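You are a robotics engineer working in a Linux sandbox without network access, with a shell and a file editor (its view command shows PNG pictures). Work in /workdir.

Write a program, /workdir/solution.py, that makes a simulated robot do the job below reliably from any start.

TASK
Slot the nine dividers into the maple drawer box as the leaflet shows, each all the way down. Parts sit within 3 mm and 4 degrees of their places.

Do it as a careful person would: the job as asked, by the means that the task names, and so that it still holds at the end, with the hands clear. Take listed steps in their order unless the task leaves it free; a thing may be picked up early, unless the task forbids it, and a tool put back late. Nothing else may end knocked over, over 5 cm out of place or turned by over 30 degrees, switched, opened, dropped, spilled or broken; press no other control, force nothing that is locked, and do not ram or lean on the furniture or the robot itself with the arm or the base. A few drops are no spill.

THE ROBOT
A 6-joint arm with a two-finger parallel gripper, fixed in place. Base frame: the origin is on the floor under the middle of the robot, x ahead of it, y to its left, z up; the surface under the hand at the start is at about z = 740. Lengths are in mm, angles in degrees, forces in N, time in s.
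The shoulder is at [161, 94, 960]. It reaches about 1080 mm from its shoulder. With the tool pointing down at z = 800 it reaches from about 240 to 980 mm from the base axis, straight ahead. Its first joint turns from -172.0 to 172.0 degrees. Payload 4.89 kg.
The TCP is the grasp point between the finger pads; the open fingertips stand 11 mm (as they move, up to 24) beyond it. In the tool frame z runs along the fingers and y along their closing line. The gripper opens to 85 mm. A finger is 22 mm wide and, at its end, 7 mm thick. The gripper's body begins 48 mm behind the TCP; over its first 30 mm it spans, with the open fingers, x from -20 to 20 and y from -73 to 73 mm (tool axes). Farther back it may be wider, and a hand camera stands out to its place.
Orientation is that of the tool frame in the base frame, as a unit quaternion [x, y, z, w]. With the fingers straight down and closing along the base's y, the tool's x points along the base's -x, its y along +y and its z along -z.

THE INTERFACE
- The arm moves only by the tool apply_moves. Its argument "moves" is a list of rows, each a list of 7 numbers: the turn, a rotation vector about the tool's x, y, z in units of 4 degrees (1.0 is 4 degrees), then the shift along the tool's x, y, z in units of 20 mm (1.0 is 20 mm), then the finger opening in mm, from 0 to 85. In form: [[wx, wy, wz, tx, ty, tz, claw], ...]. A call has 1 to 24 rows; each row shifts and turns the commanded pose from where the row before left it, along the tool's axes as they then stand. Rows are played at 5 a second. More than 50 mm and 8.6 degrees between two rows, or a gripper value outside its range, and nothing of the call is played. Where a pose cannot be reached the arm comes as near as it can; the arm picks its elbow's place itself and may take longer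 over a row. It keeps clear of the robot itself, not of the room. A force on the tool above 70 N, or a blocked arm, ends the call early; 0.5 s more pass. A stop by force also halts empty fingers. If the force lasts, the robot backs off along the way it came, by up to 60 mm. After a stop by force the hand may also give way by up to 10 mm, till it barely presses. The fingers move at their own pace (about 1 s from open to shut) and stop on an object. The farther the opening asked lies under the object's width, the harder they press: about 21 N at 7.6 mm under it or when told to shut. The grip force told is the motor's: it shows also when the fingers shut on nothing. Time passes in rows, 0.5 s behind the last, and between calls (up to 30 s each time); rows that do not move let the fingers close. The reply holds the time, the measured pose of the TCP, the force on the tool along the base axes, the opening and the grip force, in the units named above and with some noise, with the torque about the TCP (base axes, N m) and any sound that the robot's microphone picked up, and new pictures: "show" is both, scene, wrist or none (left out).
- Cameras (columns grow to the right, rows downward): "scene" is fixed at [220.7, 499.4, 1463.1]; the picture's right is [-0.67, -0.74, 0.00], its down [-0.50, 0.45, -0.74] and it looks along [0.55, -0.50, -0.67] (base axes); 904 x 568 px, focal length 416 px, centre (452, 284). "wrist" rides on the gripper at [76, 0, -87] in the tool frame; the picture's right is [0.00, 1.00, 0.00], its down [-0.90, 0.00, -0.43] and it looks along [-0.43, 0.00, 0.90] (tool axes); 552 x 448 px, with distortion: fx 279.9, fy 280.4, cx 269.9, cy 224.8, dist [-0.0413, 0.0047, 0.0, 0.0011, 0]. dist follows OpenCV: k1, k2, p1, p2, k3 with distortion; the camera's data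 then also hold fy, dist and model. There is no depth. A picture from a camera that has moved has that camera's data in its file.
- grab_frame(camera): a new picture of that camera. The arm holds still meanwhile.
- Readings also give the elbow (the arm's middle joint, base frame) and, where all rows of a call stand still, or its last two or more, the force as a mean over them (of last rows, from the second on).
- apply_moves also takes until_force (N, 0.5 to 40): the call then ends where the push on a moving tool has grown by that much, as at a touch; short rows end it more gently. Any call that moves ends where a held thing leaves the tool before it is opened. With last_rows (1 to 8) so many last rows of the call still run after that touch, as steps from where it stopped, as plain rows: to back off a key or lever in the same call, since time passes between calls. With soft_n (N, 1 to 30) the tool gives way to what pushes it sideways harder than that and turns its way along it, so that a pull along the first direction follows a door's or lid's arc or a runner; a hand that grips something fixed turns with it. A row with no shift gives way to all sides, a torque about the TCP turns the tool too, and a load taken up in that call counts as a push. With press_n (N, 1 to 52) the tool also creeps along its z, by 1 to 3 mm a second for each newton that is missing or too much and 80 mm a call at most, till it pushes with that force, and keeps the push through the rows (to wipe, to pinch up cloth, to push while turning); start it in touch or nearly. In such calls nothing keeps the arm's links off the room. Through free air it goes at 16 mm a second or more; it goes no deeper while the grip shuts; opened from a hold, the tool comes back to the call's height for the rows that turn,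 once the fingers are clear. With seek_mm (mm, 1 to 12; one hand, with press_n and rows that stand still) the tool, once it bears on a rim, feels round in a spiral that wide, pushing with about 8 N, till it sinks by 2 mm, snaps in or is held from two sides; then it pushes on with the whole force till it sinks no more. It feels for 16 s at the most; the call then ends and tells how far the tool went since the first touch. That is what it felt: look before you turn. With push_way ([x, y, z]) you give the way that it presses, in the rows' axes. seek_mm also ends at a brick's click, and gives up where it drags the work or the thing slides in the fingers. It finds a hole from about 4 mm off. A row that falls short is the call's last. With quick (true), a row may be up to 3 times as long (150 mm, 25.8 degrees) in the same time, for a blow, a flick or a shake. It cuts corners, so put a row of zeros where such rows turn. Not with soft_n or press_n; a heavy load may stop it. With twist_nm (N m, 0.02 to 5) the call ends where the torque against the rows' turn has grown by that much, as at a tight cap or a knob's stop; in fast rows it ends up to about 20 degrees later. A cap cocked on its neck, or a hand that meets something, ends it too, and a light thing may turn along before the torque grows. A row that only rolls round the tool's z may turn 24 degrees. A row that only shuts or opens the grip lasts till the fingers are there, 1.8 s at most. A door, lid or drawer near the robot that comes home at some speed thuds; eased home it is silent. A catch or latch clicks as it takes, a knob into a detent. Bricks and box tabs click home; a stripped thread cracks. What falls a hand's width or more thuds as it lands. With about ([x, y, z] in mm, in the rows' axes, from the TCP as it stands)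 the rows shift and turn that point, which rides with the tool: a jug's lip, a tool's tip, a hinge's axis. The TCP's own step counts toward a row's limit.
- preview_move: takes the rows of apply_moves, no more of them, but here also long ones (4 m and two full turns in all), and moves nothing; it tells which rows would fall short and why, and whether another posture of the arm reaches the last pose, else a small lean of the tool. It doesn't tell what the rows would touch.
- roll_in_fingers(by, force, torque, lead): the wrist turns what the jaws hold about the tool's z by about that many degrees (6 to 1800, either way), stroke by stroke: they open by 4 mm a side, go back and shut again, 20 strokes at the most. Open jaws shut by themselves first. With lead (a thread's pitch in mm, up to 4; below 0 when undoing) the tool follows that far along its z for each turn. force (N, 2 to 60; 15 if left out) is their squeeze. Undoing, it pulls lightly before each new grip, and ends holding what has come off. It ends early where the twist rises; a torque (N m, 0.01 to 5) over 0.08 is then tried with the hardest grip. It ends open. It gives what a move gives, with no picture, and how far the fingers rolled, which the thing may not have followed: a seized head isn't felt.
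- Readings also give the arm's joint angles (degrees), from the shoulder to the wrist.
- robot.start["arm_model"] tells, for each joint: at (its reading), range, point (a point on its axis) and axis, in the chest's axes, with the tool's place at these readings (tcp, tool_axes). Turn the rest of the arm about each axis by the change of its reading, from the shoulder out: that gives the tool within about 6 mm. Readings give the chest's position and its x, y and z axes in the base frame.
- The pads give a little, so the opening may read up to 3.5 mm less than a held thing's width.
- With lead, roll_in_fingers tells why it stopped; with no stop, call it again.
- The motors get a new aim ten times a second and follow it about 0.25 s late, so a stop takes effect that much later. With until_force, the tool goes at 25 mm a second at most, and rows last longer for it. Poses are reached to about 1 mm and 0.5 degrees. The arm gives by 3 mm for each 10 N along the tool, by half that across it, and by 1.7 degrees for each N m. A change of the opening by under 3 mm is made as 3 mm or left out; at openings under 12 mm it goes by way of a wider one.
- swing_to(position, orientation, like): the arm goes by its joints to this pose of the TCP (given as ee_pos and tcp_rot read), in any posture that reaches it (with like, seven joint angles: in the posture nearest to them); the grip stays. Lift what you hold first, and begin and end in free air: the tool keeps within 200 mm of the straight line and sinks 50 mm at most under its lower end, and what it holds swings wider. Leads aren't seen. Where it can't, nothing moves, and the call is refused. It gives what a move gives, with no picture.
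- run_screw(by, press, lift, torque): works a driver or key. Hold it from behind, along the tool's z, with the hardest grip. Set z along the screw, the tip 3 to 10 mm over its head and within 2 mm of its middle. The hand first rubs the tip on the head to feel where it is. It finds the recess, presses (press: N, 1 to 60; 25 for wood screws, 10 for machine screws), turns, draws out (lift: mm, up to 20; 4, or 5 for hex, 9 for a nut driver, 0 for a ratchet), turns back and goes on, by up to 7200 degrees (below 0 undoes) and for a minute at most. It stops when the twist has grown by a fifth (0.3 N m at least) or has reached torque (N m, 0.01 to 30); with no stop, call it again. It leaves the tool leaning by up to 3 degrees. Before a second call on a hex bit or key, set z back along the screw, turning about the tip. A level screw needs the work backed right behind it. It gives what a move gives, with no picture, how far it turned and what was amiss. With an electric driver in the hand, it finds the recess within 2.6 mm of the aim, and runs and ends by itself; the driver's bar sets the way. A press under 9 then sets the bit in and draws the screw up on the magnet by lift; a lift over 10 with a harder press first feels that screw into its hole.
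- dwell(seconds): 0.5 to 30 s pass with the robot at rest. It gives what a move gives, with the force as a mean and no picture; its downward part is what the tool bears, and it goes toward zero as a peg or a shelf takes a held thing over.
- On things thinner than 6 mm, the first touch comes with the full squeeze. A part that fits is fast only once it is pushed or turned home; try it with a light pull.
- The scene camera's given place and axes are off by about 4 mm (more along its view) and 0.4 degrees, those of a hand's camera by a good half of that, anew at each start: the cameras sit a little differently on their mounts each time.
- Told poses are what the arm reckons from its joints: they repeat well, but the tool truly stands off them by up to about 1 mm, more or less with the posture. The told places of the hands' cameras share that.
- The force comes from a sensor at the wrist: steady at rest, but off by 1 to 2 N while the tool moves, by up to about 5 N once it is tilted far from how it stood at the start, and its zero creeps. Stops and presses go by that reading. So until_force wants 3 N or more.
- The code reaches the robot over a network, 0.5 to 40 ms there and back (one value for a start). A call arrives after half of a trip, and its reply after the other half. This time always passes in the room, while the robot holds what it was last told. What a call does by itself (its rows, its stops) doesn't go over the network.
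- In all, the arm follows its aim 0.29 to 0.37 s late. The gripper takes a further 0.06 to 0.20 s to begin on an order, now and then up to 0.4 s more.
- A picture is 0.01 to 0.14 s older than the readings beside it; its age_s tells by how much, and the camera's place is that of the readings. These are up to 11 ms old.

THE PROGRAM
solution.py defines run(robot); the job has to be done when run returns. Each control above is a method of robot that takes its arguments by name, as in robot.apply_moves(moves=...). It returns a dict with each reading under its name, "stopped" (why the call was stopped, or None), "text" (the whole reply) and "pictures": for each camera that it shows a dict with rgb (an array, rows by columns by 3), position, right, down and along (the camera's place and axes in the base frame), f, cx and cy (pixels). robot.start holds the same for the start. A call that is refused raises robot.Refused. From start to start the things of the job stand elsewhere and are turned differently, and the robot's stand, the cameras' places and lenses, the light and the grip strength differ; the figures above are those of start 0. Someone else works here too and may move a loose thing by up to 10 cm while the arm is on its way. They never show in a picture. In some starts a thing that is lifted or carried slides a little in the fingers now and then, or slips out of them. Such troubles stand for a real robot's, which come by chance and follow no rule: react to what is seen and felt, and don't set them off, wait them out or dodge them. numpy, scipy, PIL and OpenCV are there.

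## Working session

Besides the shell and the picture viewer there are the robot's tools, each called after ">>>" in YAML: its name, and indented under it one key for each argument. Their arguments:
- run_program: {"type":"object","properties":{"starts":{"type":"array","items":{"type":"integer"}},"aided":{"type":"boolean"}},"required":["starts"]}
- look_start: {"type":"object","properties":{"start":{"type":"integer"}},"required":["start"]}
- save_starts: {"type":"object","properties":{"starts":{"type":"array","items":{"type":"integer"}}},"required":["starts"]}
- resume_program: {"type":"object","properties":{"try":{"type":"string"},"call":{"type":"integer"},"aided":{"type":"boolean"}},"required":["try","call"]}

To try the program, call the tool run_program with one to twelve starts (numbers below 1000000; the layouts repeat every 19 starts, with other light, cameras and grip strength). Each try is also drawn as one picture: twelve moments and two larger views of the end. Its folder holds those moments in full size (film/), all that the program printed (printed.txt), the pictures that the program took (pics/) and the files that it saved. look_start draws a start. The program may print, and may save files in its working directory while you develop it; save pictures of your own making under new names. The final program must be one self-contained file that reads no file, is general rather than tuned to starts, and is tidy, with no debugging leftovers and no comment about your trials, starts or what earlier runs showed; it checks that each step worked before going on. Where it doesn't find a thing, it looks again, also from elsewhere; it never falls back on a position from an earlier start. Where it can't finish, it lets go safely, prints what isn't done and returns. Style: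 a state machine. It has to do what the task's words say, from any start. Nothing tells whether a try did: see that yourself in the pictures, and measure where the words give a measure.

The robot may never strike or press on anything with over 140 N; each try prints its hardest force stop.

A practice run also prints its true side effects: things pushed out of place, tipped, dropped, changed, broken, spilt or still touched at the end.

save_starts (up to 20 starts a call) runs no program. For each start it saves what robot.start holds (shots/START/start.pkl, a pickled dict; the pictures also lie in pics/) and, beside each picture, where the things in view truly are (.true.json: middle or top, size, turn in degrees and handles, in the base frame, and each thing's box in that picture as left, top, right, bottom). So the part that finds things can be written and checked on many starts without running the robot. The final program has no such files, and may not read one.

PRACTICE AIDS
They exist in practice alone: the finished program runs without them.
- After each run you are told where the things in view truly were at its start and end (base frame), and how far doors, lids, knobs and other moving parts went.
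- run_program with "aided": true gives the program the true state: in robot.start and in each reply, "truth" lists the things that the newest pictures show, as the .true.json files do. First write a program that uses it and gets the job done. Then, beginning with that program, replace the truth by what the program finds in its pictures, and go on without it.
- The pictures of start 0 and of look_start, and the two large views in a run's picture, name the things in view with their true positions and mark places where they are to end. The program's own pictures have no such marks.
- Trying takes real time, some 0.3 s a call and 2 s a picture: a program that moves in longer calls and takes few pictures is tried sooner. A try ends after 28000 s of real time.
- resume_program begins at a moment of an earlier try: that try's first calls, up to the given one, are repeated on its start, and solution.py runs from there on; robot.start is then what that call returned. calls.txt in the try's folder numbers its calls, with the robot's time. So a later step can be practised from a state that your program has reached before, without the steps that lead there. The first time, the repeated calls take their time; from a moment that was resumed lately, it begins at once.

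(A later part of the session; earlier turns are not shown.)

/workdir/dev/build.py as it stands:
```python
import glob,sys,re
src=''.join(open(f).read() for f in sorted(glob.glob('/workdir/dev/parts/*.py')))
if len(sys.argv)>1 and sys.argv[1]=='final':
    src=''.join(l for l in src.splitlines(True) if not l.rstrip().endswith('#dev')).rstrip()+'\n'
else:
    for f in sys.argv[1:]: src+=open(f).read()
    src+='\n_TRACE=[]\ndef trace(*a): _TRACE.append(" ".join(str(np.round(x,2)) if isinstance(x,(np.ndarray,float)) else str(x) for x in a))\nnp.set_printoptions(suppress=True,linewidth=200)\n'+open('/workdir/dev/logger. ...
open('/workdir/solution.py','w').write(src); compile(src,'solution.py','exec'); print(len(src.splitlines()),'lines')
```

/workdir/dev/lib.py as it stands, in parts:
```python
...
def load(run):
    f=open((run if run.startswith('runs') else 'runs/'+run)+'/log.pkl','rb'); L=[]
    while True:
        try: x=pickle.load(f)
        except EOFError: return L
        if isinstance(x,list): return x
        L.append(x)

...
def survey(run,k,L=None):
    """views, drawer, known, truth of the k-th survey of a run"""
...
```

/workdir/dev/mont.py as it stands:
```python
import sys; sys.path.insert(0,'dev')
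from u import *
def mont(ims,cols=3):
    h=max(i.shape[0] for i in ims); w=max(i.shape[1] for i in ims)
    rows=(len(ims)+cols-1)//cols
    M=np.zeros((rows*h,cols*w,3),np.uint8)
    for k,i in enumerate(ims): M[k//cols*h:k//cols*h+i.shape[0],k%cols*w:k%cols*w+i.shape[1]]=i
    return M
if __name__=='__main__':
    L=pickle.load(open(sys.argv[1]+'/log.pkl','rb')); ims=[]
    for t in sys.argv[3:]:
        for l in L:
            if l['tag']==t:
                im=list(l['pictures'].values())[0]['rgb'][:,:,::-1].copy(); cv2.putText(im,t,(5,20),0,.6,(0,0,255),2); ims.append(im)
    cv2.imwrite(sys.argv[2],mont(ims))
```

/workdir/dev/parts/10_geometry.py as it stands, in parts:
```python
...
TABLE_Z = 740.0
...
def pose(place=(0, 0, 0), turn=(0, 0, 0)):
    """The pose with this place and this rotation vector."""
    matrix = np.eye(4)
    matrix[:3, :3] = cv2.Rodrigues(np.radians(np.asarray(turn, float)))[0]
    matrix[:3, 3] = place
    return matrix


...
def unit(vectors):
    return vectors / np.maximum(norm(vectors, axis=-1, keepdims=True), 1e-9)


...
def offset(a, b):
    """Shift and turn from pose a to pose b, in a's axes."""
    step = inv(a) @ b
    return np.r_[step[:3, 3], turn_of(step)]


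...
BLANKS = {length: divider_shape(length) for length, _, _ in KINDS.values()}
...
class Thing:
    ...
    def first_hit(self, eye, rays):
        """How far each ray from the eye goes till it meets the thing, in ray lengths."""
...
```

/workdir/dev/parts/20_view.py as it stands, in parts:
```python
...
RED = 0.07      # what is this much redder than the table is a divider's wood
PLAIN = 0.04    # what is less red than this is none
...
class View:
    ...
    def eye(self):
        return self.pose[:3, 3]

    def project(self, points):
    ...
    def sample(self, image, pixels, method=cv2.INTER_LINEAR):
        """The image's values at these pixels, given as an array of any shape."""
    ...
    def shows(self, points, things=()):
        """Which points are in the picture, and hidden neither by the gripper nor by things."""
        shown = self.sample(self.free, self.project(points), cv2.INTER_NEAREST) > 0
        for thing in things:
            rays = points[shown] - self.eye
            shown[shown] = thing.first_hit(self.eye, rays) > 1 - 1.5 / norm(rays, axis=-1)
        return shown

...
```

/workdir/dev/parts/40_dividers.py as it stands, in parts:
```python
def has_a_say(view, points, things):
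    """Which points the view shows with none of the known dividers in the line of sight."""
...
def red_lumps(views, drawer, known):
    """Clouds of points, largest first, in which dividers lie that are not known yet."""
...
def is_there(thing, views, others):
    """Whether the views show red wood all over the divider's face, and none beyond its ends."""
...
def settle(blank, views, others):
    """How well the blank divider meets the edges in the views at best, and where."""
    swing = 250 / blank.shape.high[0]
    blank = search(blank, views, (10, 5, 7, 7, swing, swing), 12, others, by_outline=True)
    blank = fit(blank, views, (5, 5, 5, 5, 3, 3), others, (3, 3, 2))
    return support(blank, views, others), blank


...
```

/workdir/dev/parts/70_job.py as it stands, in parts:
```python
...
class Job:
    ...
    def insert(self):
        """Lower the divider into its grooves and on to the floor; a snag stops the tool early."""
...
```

>>> run_program:
  starts: [301,302,303,304,305,306,307,308,309,310,311,312]

```text
start 301: the program ran to its end; ended at 394 s after 149 calls; force stops 0; side effects: none; picture: runs/017_start301/film.png
truly, at the start (base frame, mm): long divider middle [512.0, 110.0, 773.0], turned -90.0 degrees; long divider middle [476.0, 110.0, 773.0], turned 90.0 degrees; full cross divider middle [650.0, 400.0, 773.0], turned 0.0 degrees; medium cross divider middle [650.0, 450.0, 773.0], turned 0.0 degrees; medium cross divider middle [650.0, 500.0, 773.0], turned 0.0 degrees; short cross divider middle [580.0, -245.0, 773.0], turned 0.0 degrees; short cross divider middle [580.0, -300.0, 773.0], turned 0.0 degrees; short cross divider middle [730.0, -245.0, 773.0], turned 0.0 degrees; short cross divider middle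 [730.0, -300.0, 773.0], turned 0.0 degrees
truly, at the end (base frame, mm): long divider middle [644.0, 110.0, 780.0], turned -90.0 degrees; long divider middle [727.0, 110.0, 780.0], turned -90.0 degrees; full cross divider middle [686.0, 255.0, 780.0], turned 0.0 degrees; medium cross divider middle [720.0, -35.0, 780.0], turned -180.0 degrees; medium cross divider middle [650.0, 171.0, 780.0], turned 0.0 degrees; short cross divider middle [761.0, 40.0, 780.0], turned 180.0 degrees; short cross divider middle [762.0, 122.0, 780.0], turned -180.0 degrees; short cross divider middle [609.0, -3.0, 780.0], turned 0.0 degrees; short cross divider middle [609.0, 80.0, 780.0], turned 0.0 degrees; maple drawer box middle [685.0, 82.0, 789.0], turned -90.0 degrees
SNAG 8 57.0
All nine dividers are seated.
cpu 35 MB 234

start 302: the program ran to its end; ended at 380 s after 145 calls; force stops 0; side effects: none; picture: runs/017_start302/film.png
truly, at the start (base frame, mm): long divider middle [712.0, 60.0, 773.0], turned -90.0 degrees; long divider middle [676.0, 60.0, 773.0], turned 90.0 degrees; full cross divider middle [850.0, 350.0, 773.0], turned 0.0 degrees; medium cross divider middle [850.0, 400.0, 773.0], turned 0.0 degrees; medium cross divider middle [850.0, 450.0, 773.0], turned 0.0 degrees; short cross divider middle [780.0, -295.0, 773.0], turned 0.0 degrees; short cross divider middle [780.0, -350.0, 773.0], turned 0.0 degrees; short cross divider middle [930.0, -295.0, 773.0], turned 0.0 degrees; short cross divider middle [930.0, -350.0, 773.0], turned 0.0 degrees
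truly, at the end (base frame, mm): long divider middle [844.0, 60.0, 780.0], turned -90.0 degrees; long divider middle [927.0, 60.0, 780.0], turned -90.0 degrees; full cross divider middle [885.0, 205.0, 780.0], turned 0.0 degrees; medium cross divider middle [920.0, -86.0, 780.0], turned -180.0 degrees; medium cross divider middle [851.0, 119.0, 780.0], turned 0.0 degrees; short cross divider middle [962.0, -11.0, 780.0], turned -180.0 degrees; short cross divider middle [962.0, 71.0, 780.0], turned 180.0 degrees; short cross divider middle [809.0, -53.0, 780.0], turned 0.0 degrees; short cross divider middle [810.0, 30.0, 780.0], turned 0.0 degrees; maple drawer box middle [885.0, 32.0, 789.0], turned -90.0 degrees
All nine dividers are seated.
cpu 43 MB 233

start 303: the program ran to its end; ended at 467 s after 176 calls; force stops 0; side effects: none; picture: runs/017_start303/film.png
truly, at the start (base frame, mm): long divider middle [712.0, 160.0, 773.0], turned -90.0 degrees; long divider middle [676.0, 160.0, 773.0], turned 90.0 degrees; full cross divider middle [850.0, 450.0, 773.0], turned 0.0 degrees; medium cross divider middle [850.0, 500.0, 773.0], turned 0.0 degrees; medium cross divider middle [850.0, 550.0, 773.0], turned 0.0 degrees; short cross divider middle [780.0, -195.0, 773.0], turned 0.0 degrees; short cross divider middle [780.0, -250.0, 773.0], turned 0.0 degrees; short cross divider middle [930.0, -195.0, 773.0], turned 0.0 degrees; short cross divider middle [930.0, -250.0, 773.0], turned 0.0 degrees
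truly, at the end (base frame, mm): long divider middle [843.0, 160.0, 780.0], turned -90.0 degrees; long divider middle [927.0, 160.0, 780.0], turned -90.0 degrees; full cross divider middle [885.0, 305.0, 780.0], turned 0.0 degrees; medium cross divider middle [920.0, 15.0, 780.0], turned 180.0 degrees; medium cross divider middle [850.0, 220.0, 780.0], turned 0.0 degrees; short cross divider middle [962.0, 90.0, 780.0], turned -180.0 degrees; short cross divider middle [961.0, 172.0, 780.0], turned -179.0 degrees; short cross divider middle [808.0, 48.0, 780.0], turned 0.0 degrees; short cross divider middle [809.0, 130.0, 780.0], turned 0.0 degrees; maple drawer box middle [885.0, 132.0, 789.0], turned -90.0 degrees; leaflet middle [1267.0, 205.0, 873.0], turned -86.0 degrees
LOST 2 SEAT 144.7 [-111.  290.  141.] stopped in row 5: the held thi 0.0
STAND 4 medium [-35. 340.  33.   0.   0.   0.] 
All nine dividers are seated.
cpu 60 MB 293

start 304: the program ran to its end; ended at 378 s after 145 calls; force stops 0; side effects: none; picture: runs/017_start304/film.png
truly, at the start (base frame, mm): long divider middle [562.0, 110.0, 773.0], turned -90.0 degrees; long divider middle [526.0, 110.0, 773.0], turned 90.0 degrees; full cross divider middle [700.0, 400.0, 773.0], turned 0.0 degrees; medium cross divider middle [700.0, 450.0, 773.0], turned 0.0 degrees; medium cross divider middle [700.0, 500.0, 773.0], turned 0.0 degrees; short cross divider middle [630.0, -245.0, 773.0], turned 0.0 degrees; short cross divider middle [630.0, -300.0, 773.0], turned 0.0 degrees; short cross divider middle [780.0, -245.0, 773.0], turned 0.0 degrees; short cross divider middle [780.0, -300.0, 773.0], turned 0.0 degrees; maple drawer box middle [735.0, 82.0, 789.0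], turned -90.0 degrees
truly, at the end (base frame, mm): long divider middle [693.0, 110.0, 780.0], turned -90.0 degrees; long divider middle [778.0, 110.0, 780.0], turned -90.0 degrees; full cross divider middle [736.0, 255.0, 780.0], turned 0.0 degrees; medium cross divider middle [770.0, -34.0, 780.0], turned -180.0 degrees; medium cross divider middle [701.0, 171.0, 780.0], turned 0.0 degrees; short cross divider middle [812.0, 40.0, 780.0], turned 180.0 degrees; short cross divider middle [812.0, 122.0, 780.0], turned 180.0 degrees; short cross divider middle [659.0, -2.0, 780.0], turned 0.0 degrees; short cross divider middle [658.0, 80.0, 780.0], turned 0.0 degrees; maple drawer box middle [735.0, 82.0, 789.0], turned -90.0 degrees; leaflet middle [1076.0, 32.0, 873.0], turned -107.0 degrees
All nine dividers are seated.
cpu 35 MB 233

start 305: the program ran to its end; ended at 370 s after 146 calls; force stops 0; side effects: none; picture: runs/017_start305/film.png
truly, at the start (base frame, mm): long divider middle [662.0, 10.0, 773.0], turned -90.0 degrees; long divider middle [626.0, 10.0, 773.0], turned 90.0 degrees; full cross divider middle [800.0, 300.0, 773.0], turned 0.0 degrees; medium cross divider middle [800.0, 350.0, 773.0], turned 0.0 degrees; medium cross divider middle [800.0, 400.0, 773.0], turned 0.0 degrees; short cross divider middle [730.0, -345.0, 773.0], turned 0.0 degrees; short cross divider middle [730.0, -400.0, 773.0], turned 0.0 degrees; short cross divider middle [880.0, -345.0, 773.0], turned 0.0 degrees; short cross divider middle [880.0, -400.0, 773.0], turned 0.0 degrees; maple drawer box middle [835.0, -18.0, 789.0], turned -90.0 degrees
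truly, at the end (base frame, mm): long divider middle [793.0, 10.0, 780.0], turned -90.0 degrees; long divider middle [877.0, 10.0, 780.0], turned -90.0 degrees; full cross divider middle [835.0, 155.0, 780.0], turned 0.0 degrees; medium cross divider middle [869.0, -135.0, 780.0], turned -180.0 degrees; medium cross divider middle [801.0, 70.0, 780.0], turned 0.0 degrees; short cross divider middle [911.0, -60.0, 780.0], turned 180.0 degrees; short cross divider middle [912.0, 22.0, 780.0], turned -180.0 degrees; short cross divider middle [759.0, -103.0, 780.0], turned 0.0 degrees; short cross divider middle [758.0, -20.0, 780.0], turned 0.0 degrees; maple drawer box middle [835.0, -18.0, 789.0], turned -90.0 degrees; leaflet middle [1164.0, -61.0, 873.0], turned -94.0 degrees
All nine dividers are seated.
cpu 35 MB 234

start 306: the program ran to its end; ended at 382 s after 145 calls; force stops 0; side effects: none; picture: runs/017_start306/film.png
truly, at the start (base frame, mm): long divider middle [612.0, 160.0, 773.0], turned -90.0 degrees; long divider middle [576.0, 160.0, 773.0], turned 90.0 degrees; full cross divider middle [750.0, 450.0, 773.0], turned 0.0 degrees; medium cross divider middle [750.0, 500.0, 773.0], turned 0.0 degrees; medium cross divider middle [750.0, 550.0, 773.0], turned 0.0 degrees; short cross divider middle [680.0, -195.0, 773.0], turned 0.0 degrees; short cross divider middle [680.0, -250.0, 773.0], turned 0.0 degrees; short cross divider middle [830.0, -195.0, 773.0], turned 0.0 degrees; short cross divider middle [830.0, -250.0, 773.0], turned 0.0 degrees
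truly, at the end (base frame, mm): long divider middle [743.0, 160.0, 780.0], turned -90.0 degrees; long divider middle [827.0, 160.0, 780.0], turned -90.0 degrees; full cross divider middle [786.0, 305.0, 780.0], turned 0.0 degrees; medium cross divider middle [820.0, 15.0, 780.0], turned 180.0 degrees; medium cross divider middle [751.0, 220.0, 780.0], turned 0.0 degrees; short cross divider middle [862.0, 90.0, 780.0], turned 180.0 degrees; short cross divider middle [861.0, 172.0, 780.0], turned -180.0 degrees; short cross divider middle [709.0, 48.0, 780.0], turned 0.0 degrees; short cross divider middle [708.0, 131.0, 780.0], turned 0.0 degrees; maple drawer box middle [785.0, 132.0, 789.0], turned -90.0 degrees; leaflet middle [1102.0, 170.0, 873.0], turned -104.0 degrees
All nine dividers are seated.
cpu 39 MB 235

start 307: the program ran to its end; ended at 619 s after 222 calls; force stops 0; side effects: none; picture: runs/017_start307/film.png
truly, at the start (base frame, mm): long divider middle [512.0, 160.0, 773.0], turned -90.0 degrees; long divider middle [476.0, 160.0, 773.0], turned 90.0 degrees; full cross divider middle [650.0, 450.0, 773.0], turned 0.0 degrees; medium cross divider middle [650.0, 500.0, 773.0], turned 0.0 degrees; medium cross divider middle [650.0, 550.0, 773.0], turned 0.0 degrees; short cross divider middle [580.0, -195.0, 773.0], turned 0.0 degrees; short cross divider middle [580.0, -250.0, 773.0], turned 0.0 degrees; short cross divider middle [730.0, -195.0, 773.0], turned 0.0 degrees; short cross divider middle [730.0, -250.0, 773.0], turned 0.0 degrees; maple drawer box middle [685.0, 132.0, 789.0], turned -90.0 degrees
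truly, at the end (base frame, mm): long divider middle [644.0, 160.0, 780.0], turned -90.0 degrees; long divider middle [727.0, 160.0, 780.0], turned -90.0 degrees; full cross divider middle [685.0, 305.0, 780.0], turned 0.0 degrees; medium cross divider middle [720.0, 15.0, 780.0], turned -180.0 degrees; medium cross divider middle [651.0, 220.0, 780.0], turned 0.0 degrees; short cross divider middle [762.0, 171.0, 780.0], turned 180.0 degrees; short cross divider middle [610.0, 48.0, 780.0], turned 0.0 degrees; short cross divider middle [609.0, 129.0, 780.0], turned 0.0 degrees; short cross divider middle [762.0, 90.0, 780.0], turned -180.0 degrees; maple drawer box middle [685.0, 132.0, 789.0], turned -90.0 degrees; leaflet middle [1074.0, 190.0, 873.0], turned -81.0 degrees
LOST 4 SEAT 207.6 [  6. 291. 142.] stopped in row 6: the held thi 0.0
LOST 5 SEAT 311.1 [  44. -410.  165.] stopped in row 6: the held thi 0.0
SNAG 6 3.7
LAY 8 short [  84. -389.   15.  -90.    7.   14.] 
STAND 8 short [ -50. -238.  101.  -90.   -0.   -0.] scoop
All nine dividers are seated.
cpu 87 MB 294

start 308: the program ran to its end; ended at 381 s after 145 calls; force stops 0; side effects: none; picture: runs/017_start308/film.png
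truly, at the start (base frame, mm): long divider middle [662.0, 60.0, 773.0], turned -90.0 degrees; long divider middle [626.0, 60.0, 773.0], turned 90.0 degrees; full cross divider middle [800.0, 350.0, 773.0], turned 0.0 degrees; medium cross divider middle [800.0, 400.0, 773.0], turned 0.0 degrees; medium cross divider middle [800.0, 450.0, 773.0], turned 0.0 degrees; short cross divider middle [730.0, -295.0, 773.0], turned 0.0 degrees; short cross divider middle [730.0, -350.0, 773.0], turned 0.0 degrees; short cross divider middle [880.0, -295.0, 773.0], turned 0.0 degrees; short cross divider middle [880.0, -350.0, 773.0], turned 0.0 degrees; maple drawer box middle [835.0, 32.0, 789.0], turned -90.0 degrees
truly, at the end (base frame, mm): long divider middle [793.0, 60.0, 780.0], turned -90.0 degrees; long divider middle [877.0, 59.0, 780.0], turned -90.0 degrees; full cross divider middle [836.0, 205.0, 780.0], turned 0.0 degrees; medium cross divider middle [870.0, -86.0, 780.0], turned 180.0 degrees; medium cross divider middle [801.0, 120.0, 780.0], turned 0.0 degrees; short cross divider middle [912.0, -11.0, 780.0], turned -180.0 degrees; short cross divider middle [912.0, 71.0, 780.0], turned 180.0 degrees; short cross divider middle [759.0, -53.0, 780.0], turned 0.0 degrees; short cross divider middle [759.0, 29.0, 780.0], turned 0.0 degrees; maple drawer box middle [835.0, 32.0, 789.0], turned -90.0 degrees; leaflet middle [1158.0, 44.0, 873.0], turned -72.0 degrees
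All nine dividers are seated.
cpu 38 MB 234

start 309: the program ran to its end; ended at 471 s after 173 calls; force stops 0; side effects: none; picture: runs/017_start309/film.png
truly, at the start (base frame, mm): long divider middle [612.0, 110.0, 773.0], turned -90.0 degrees; long divider middle [576.0, 110.0, 773.0], turned 90.0 degrees; full cross divider middle [750.0, 400.0, 773.0], turned 0.0 degrees; medium cross divider middle [750.0, 450.0, 773.0], turned 0.0 degrees; medium cross divider middle [750.0, 500.0, 773.0], turned 0.0 degrees; short cross divider middle [680.0, -245.0, 773.0], turned 0.0 degrees; short cross divider middle [680.0, -300.0, 773.0], turned 0.0 degrees; short cross divider middle [830.0, -245.0, 773.0], turned 0.0 degrees; short cross divider middle [830.0, -300.0, 773.0], turned 0.0 degrees
truly, at the end (base frame, mm): long divider middle [744.0, 110.0, 780.0], turned -90.0 degrees; long divider middle [827.0, 110.0, 780.0], turned -90.0 degrees; full cross divider middle [786.0, 255.0, 780.0], turned 0.0 degrees; medium cross divider middle [820.0, -35.0, 780.0], turned 180.0 degrees; medium cross divider middle [751.0, 170.0, 780.0], turned 0.0 degrees; short cross divider middle [861.0, 40.0, 780.0], turned -180.0 degrees; short cross divider middle [862.0, 121.0, 780.0], turned 180.0 degrees; short cross divider middle [709.0, -2.0, 780.0], turned 0.0 degrees; short cross divider middle [709.0, 80.0, 780.0], turned 0.0 degrees; maple drawer box middle [785.0, 82.0, 789.0], turned -90.0 degrees; leaflet middle [1089.0, 176.0, 873.0], turned -91.0 degrees
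LOST 7 SEAT 308.1 [-105. -410.  164.] stopped in row 6: the held thi 0.0
SNAG 8 57.6
All nine dividers are seated.
cpu 49 MB 292

start 310: the program ran to its end; ended at 866 s after 270 calls; force stops 0; side effects: none; picture: runs/017_start310/film.png
truly, at the start (base frame, mm): long divider middle [612.0, 110.0, 773.0], turned -90.0 degrees; long divider middle [576.0, 110.0, 773.0], turned 90.0 degrees; full cross divider middle [750.0, 400.0, 773.0], turned 0.0 degrees; medium cross divider middle [750.0, 450.0, 773.0], turned 0.0 degrees; medium cross divider middle [750.0, 500.0, 773.0], turned 0.0 degrees; short cross divider middle [680.0, -245.0, 773.0], turned 0.0 degrees; short cross divider middle [680.0, -300.0, 773.0], turned 0.0 degrees; short cross divider middle [830.0, -245.0, 773.0], turned 0.0 degrees; short cross divider middle [830.0, -300.0, 773.0], turned 0.0 degrees
truly, at the end (base frame, mm): long divider middle [743.0, 110.0, 780.0], turned -90.0 degrees; long divider middle [827.0, 110.0, 780.0], turned -90.0 degrees; full cross divider middle [785.0, 255.0, 780.0], turned 0.0 degrees; medium cross divider middle [820.0, -35.0, 780.0], turned -180.0 degrees; medium cross divider middle [751.0, 170.0, 780.0], turned 0.0 degrees; short cross divider middle [861.0, 122.0, 780.0], turned 180.0 degrees; short cross divider middle [709.0, -3.0, 780.0], turned 0.0 degrees; short cross divider middle [774.0, -105.0, 821.0], turned 26.0 degrees; short cross divider middle [708.0, 79.0, 780.0], turned 0.0 degrees; maple drawer box middle [785.0, 82.0, 789.0], turned -90.0 degrees; leaflet middle [1108.0, 81.0, 873.0], turned -86.0 degrees
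LOST 0 SEAT 83.4 [-174.   -2.  165.] stopped in row 5: the held thi 0.0
LOST 3 SEAT 251.5 [-77. 390. 141.] stopped in row 5: the held thi 0.0
LOST 6 SEAT 414.1 [ -57. -150.  166.] stopped in row 8: the held thi 0.0
Not done: not seated are short.
cpu 153 MB 369

start 311: the program ran to its end; ended at 514 s after 192 calls; force stops 0; side effects: none; picture: runs/017_start311/film.png
truly, at the start (base frame, mm): long divider middle [612.0, 110.0, 773.0], turned -90.0 degrees; long divider middle [576.0, 110.0, 773.0], turned 90.0 degrees; full cross divider middle [750.0, 400.0, 773.0], turned 0.0 degrees; medium cross divider middle [750.0, 450.0, 773.0], turned 0.0 degrees; medium cross divider middle [750.0, 500.0, 773.0], turned 0.0 degrees; short cross divider middle [680.0, -245.0, 773.0], turned 0.0 degrees; short cross divider middle [680.0, -300.0, 773.0], turned 0.0 degrees; short cross divider middle [830.0, -245.0, 773.0], turned 0.0 degrees; short cross divider middle [830.0, -300.0, 773.0], turned 0.0 degrees
truly, at the end (base frame, mm): long divider middle [743.0, 110.0, 780.0], turned -90.0 degrees; long divider middle [827.0, 110.0, 780.0], turned -90.0 degrees; full cross divider middle [786.0, 255.0, 780.0], turned 0.0 degrees; medium cross divider middle [820.0, -35.0, 780.0], turned 180.0 degrees; medium cross divider middle [750.0, 170.0, 780.0], turned 0.0 degrees; short cross divider middle [862.0, 40.0, 780.0], turned -180.0 degrees; short cross divider middle [862.0, 122.0, 780.0], turned 180.0 degrees; short cross divider middle [709.0, -2.0, 780.0], turned 0.0 degrees; short cross divider middle [709.0, 80.0, 780.0], turned 0.0 degrees; maple drawer box middle [785.0, 82.0, 789.0], turned -90.0 degrees; leaflet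 middle [1086.0, 193.0, 873.0], turned -95.0 degrees
LOST 4 SEAT 202.9 [  8. 340. 140.] stopped in row 5: the held thi 0.0
LOST 8 SEAT 403.7 [-102. -355.  164.] stopped in row 6: the held thi 0.0
All nine dividers are seated.
cpu 56 MB 294

start 312: the program ran to its end; ended at 382 s after 146 calls; force stops 0; side effects: none; picture: runs/017_start312/film.png
truly, at the start (base frame, mm): long divider middle [712.0, 110.0, 773.0], turned -90.0 degrees; long divider middle [676.0, 110.0, 773.0], turned 90.0 degrees; full cross divider middle [850.0, 400.0, 773.0], turned 0.0 degrees; medium cross divider middle [850.0, 450.0, 773.0], turned 0.0 degrees; medium cross divider middle [850.0, 500.0, 773.0], turned 0.0 degrees; short cross divider middle [780.0, -245.0, 773.0], turned 0.0 degrees; short cross divider middle [780.0, -300.0, 773.0], turned 0.0 degrees; short cross divider middle [930.0, -245.0, 773.0], turned 0.0 degrees; short cross divider middle [930.0, -300.0, 773.0], turned 0.0 degrees; maple drawer box middle [885.0, 82.0, 789.0], turned -90.0 degrees
truly, at the end (base frame, mm): long divider middle [843.0, 110.0, 780.0], turned -90.0 degrees; long divider middle [927.0, 110.0, 780.0], turned -90.0 degrees; full cross divider middle [885.0, 255.0, 780.0], turned 0.0 degrees; medium cross divider middle [919.0, -35.0, 780.0], turned 180.0 degrees; medium cross divider middle [851.0, 171.0, 780.0], turned 0.0 degrees; short cross divider middle [962.0, 40.0, 780.0], turned 180.0 degrees; short cross divider middle [962.0, 122.0, 780.0], turned -180.0 degrees; short cross divider middle [809.0, -2.0, 780.0], turned 0.0 degrees; short cross divider middle [809.0, 80.0, 780.0], turned 0.0 degrees; maple drawer box middle [885.0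, 82.0, 789.0], turned -90.0 degrees; leaflet middle [1179.0, 29.0, 873.0], turned -82.0 degrees
All nine dividers are seated.
cpu 42 MB 235
```

```bash
cd /workdir && tail -32 runs/017_start310/trace.txt | grep -v "^seated" | cut -c1-200; python3 - <<'E'
import sys; sys.path.insert(0,'dev')
from lib import *
views,dr,known,truth=survey('017_start310',-1); c=np.array([774,-105,821.]); ims=[]
for v in views:
    if v.shows(c[None])[0]:
        u=v.project(c); h=int(90*280/norm(v.eye-c)); im=np.clip(v.colours[:,:,::-1],0,255).astype(np.uint8)
        ims.append(cv2.resize(cv2.getRectSubPix(im,(2*h,2*h),tuple(map(float,u))),(280,280),interpolation=cv2.INTER_CUBIC))
cv2.imwrite('v/t.png',mont(ims[-4:],4))
E
```

```text
   short [ -11.1  -214.93   80.64 -135.14  -16.58   45.35] 1.7036271 
lumps []
== PLAN 8 770.4
== LOOK_ROUND 8 770.4
drawer [785.3  110.12 740.03   0.    -0.    -0.  ] [ 1.79 -0.26  0.1   0.06  0.08  0.28] 14
== SURVEY 8 832.7
   short [ -11.07 -214.85   80.73 -135.53  -16.72   45.32] 1.7160978 
lumps []
== LOOK_CLOSER 8 832.7
== SURVEY 8 851.3
lumps [(7754, array([ 361., -562.,   47.])), (6683, array([  -8., -211.,   69.])), (2682, array([253., -29.,  50.]))]
== PLAN 8 851.3
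== GIVE_UP 8 851.3
```

View /workdir/v/t.png

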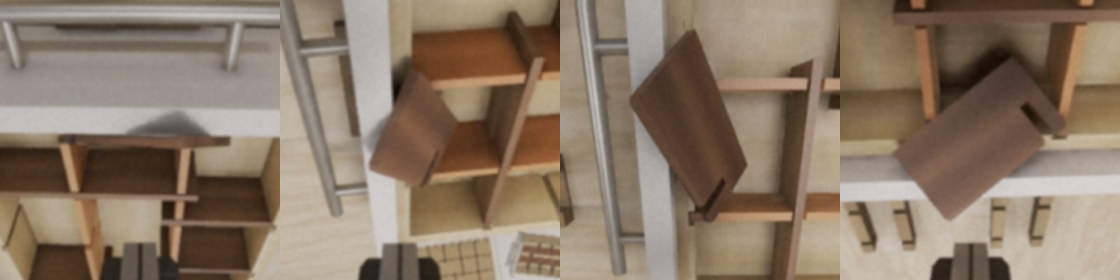

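```bash
cd /workdir
cat > dev/t29.py <<'E'
from lib import *
def sight_lines(lump, views, things):
    """Lines of sight past the cloud: start, way, free length, and 1 if red or -1 if plain."""
    chance, lines = np.random.default_rng(0), []
    for view in views:
        points = lump[chance.integers(len(lump), size=300)] + chance.normal(0, 14, (300, 3))
        points = points[view.shows(points, things)]
        ways, redness = unit(points - view.eye), view.sample(view.redness, view.project(points))
        free = np.min([thing.first_hit(view.eye, ways) for thing in things], 0)
        free = np.minimum(free, (view.eye[2] - TABLE_Z) / np.maximum(-ways[:, 2], 1e-6))
        signs = 1.0 * ((redness > RED) & has_a_say(view, points, things)) - (redness < PLAIN)
        lines.append(np.column_stack([np.tile(view.eye, (len(ways), 1)), ways, free, signs])[signs != 0])
    return np.float32(chance.permutation(np.vstack(lines))[:1200])

def silhouettes(blank, lump, lines):
    """Poses in which the blank covers many red lines of sight and few plain ones, with their scores."""
    chance = np.random.default_rng(0)
    starts, ways, free, signs = np.split(lines, [3, 6, 7], 1)
    places = lump[chance.integers(len(lump), size=1500)]
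    turns = Rotation.random(1500, random_state=0)
    for spread in (16, 12, 9, 6, 4, 3, 2, 1):
        enter, leave = 0, free
        for axes, half in zip(np.float32(turns.as_matrix().T), blank.high):
            rates, middle = 1 / (ways @ axes + 1e-9), np.float32((places.T * axes).sum(0)) - starts @ axes
            middle, width = middle * rates, np.float32(half) * np.abs(rates)
            enter, leave = np.maximum(enter, middle - width), np.minimum(leave, middle + width)
        scores = np.where(signs[:, 0] > 0, 1, -2) @ (enter < leave)
        best = np.argsort(-scores)[:int(2*spread)+4]
        result = [(scores[k], pose(places[k], turns[k].as_rotvec(degrees=True))) for k in best]
        parents = np.r_[best, chance.choice(best, 600)]
        steps = chance.normal(0, spread, (len(parents), 6)) * (np.arange(len(parents)) >= len(best))[:, None] * chance.uniform(0,1,(len(parents),1))
        places = places[parents] + steps[:, :3]
        turns = turns[parents] * Rotation.from_rotvec(steps[:, 3:] / (28, blank.high[0], blank.high[0]))
    return result
if __name__=='__main__':
  for a in sys.argv[1:]:
    run,k=a.split(':'); views,dr,known,truth=survey(run,int(k)); O=dr.pose[:3,3]
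    for lump in red_lumps(views,dr,known):
        c=lump.mean(0)-O
        if c[0]>200: continue
        things=[dr,*known]; vs=[view for view in views if view.shows(lump[::10], things[:1]).mean() > 0.15]
        lines=sight_lines(lump,vs,things); print(a,len(lump),c,'red',(lines[:,7]>0).sum(),'of',len(lines))
        R=[]
        for L,b in BLANKS.items():
            t0=time.time(); r=silhouettes(b,lump,lines); R.append((r[0][0],L,r[0][1],time.time()-t0))
        R.sort(key=lambda x:-x[0]); s,L,p,dt=R[0]
        sh,bl=settle(Thing(BLANKS[L],p),vs,things); sh,bl=max((sh,bl),settle(bl,vs,things),key=lambda e:e[0])
        t=min(truth,key=lambda t:norm(t['centre']-bl.pose[:3,3])) if truth else None
        print('    ',[(int(x[1]),x[0]) for x in R],'%.1fs'%dt,'moved',offset(p,bl.pose).round(),'support %.2f'%sh,is_there(bl,vs,things),t and (t['size'][0],bl.pose[:3,3]-t['centre']))
E
export OMP_NUM_THREADS=1 OPENBLAS_NUM_THREADS=1; python3 dev/t29.py 016_start209:-1 016_start209:-2 017_start310:-1 016_start211:-1 016_start207:2
```

```text
016_start209:-1 4477 [   3.44 -177.44   34.07] red 873 of 1200
     [(97, np.int64(818)), (181, np.int64(816)), (250, np.int64(793)), (446, np.int64(765))] 0.1s moved [ 8.  7. -1. -3.  0.  7.] support 0.86 False (97.0, array([-0.34,  0.02,  0.13]))
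016_start209:-2 3612 [   2.9  -180.82   36.7 ] red 614 of 774
     [(97, np.int64(593)), (181, np.int64(591)), (250, np.int64(566)), (446, np.int64(554))] 0.0s moved [-8. -2. -1. -1. -1.  3.] support 0.84 False (97.0, array([-0.43, -0.09,  0.42]))
017_start310:-1 6683 [  -7.63 -210.56   69.28] red 835 of 1200
     [(97, np.int64(801)), (181, np.int64(754)), (446, np.int64(673)), (250, np.int64(671))] 0.1s moved [-1. -0.  0.  2. -1. -1.] support 0.71 True None
016_start211:-1 5903 [  0.1  -45.27  31.82] red 894 of 1200
     [(97, np.int64(858)), (181, np.int64(836)), (250, np.int64(755)), (446, np.int64(731))] 0.1s moved [ 0. -1. -1.  0. -1.  0.] support 0.88 True (97.0, array([-0.58,  0.94, -0.26]))
016_start211:-1 274 [-3.3  31.83 96.44] red 463 of 1200
     [(97, np.int64(387)), (181, np.int64(309)), (250, np.int64(281)), (446, np.int64(264))] 0.1s moved [ 5. -5.  5. -7. -3. -9.] support 0.34 False (97.0, array([-0.17, 30.79, 30.31]))
016_start211:-1 202 [-22.34 312.21   8.66] red 70 of 1200
     [(97, np.int64(26)), (446, np.int64(0)), (250, np.int64(0)), (181, np.int64(0))] 0.1s moved [-10.  -2.  10.   5.   3.  -7.] support 0.40 False (250.0, array([-15.08, 181.18, -68.99]))
016_start207:2 8037 [  38.27 -382.59   36.15] red 635 of 1200
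     [(97, np.int64(333)), (181, np.int64(290)), (250, np.int64(285)), (446, np.int64(263))] 0.1s moved [ 5.  1.  6. -6. 12.  4.] support 0.74 True (97.0, array([-0.33, -0.39,  0.12]))
016_start207:2 5962 [-43.12 339.53  34.28] red 590 of 1200
     [(181, np.int64(511)), (250, np.int64(460)), (446, np.int64(389)), (97, np.int64(325))] 0.1s moved [ 1.  1.  3.  2. -2.  0.] support 0.81 True (181.0, array([0.03, 0.54, 0.07]))
016_start207:2 5512 [-106.81 -381.37   35.78] red 547 of 1114
     [(181, np.int64(212)), (97, np.int64(212)), (250, np.int64(172)), (446, np.int64(158))] 0.1s moved [-1. -3.  0.  4.  0. -3.] support 0.60 False (97.0, array([-42.59,  -0.64,   0.33]))
016_start207:2 1733 [-85.4   60.23  44.  ] red 658 of 1200
     [(97, np.int64(584)), (181, np.int64(581)), (250, np.int64(556)), (446, np.int64(544))] 0.1s moved [ 8. -0. -1. -1. -2.  0.] support 0.73 False (181.0, array([-50.46,   0.05,   0.64]))
016_start207:2 1564 [-2.36 60.23 42.27] red 752 of 1200
     [(97, np.int64(704)), (181, np.int64(703)), (250, np.int64(692)), (446, np.int64(678))] 0.1s moved [11. -0. -2.  1.  9. -3.] support 0.70 False (181.0, array([33.88, -0.16,  0.94]))
```

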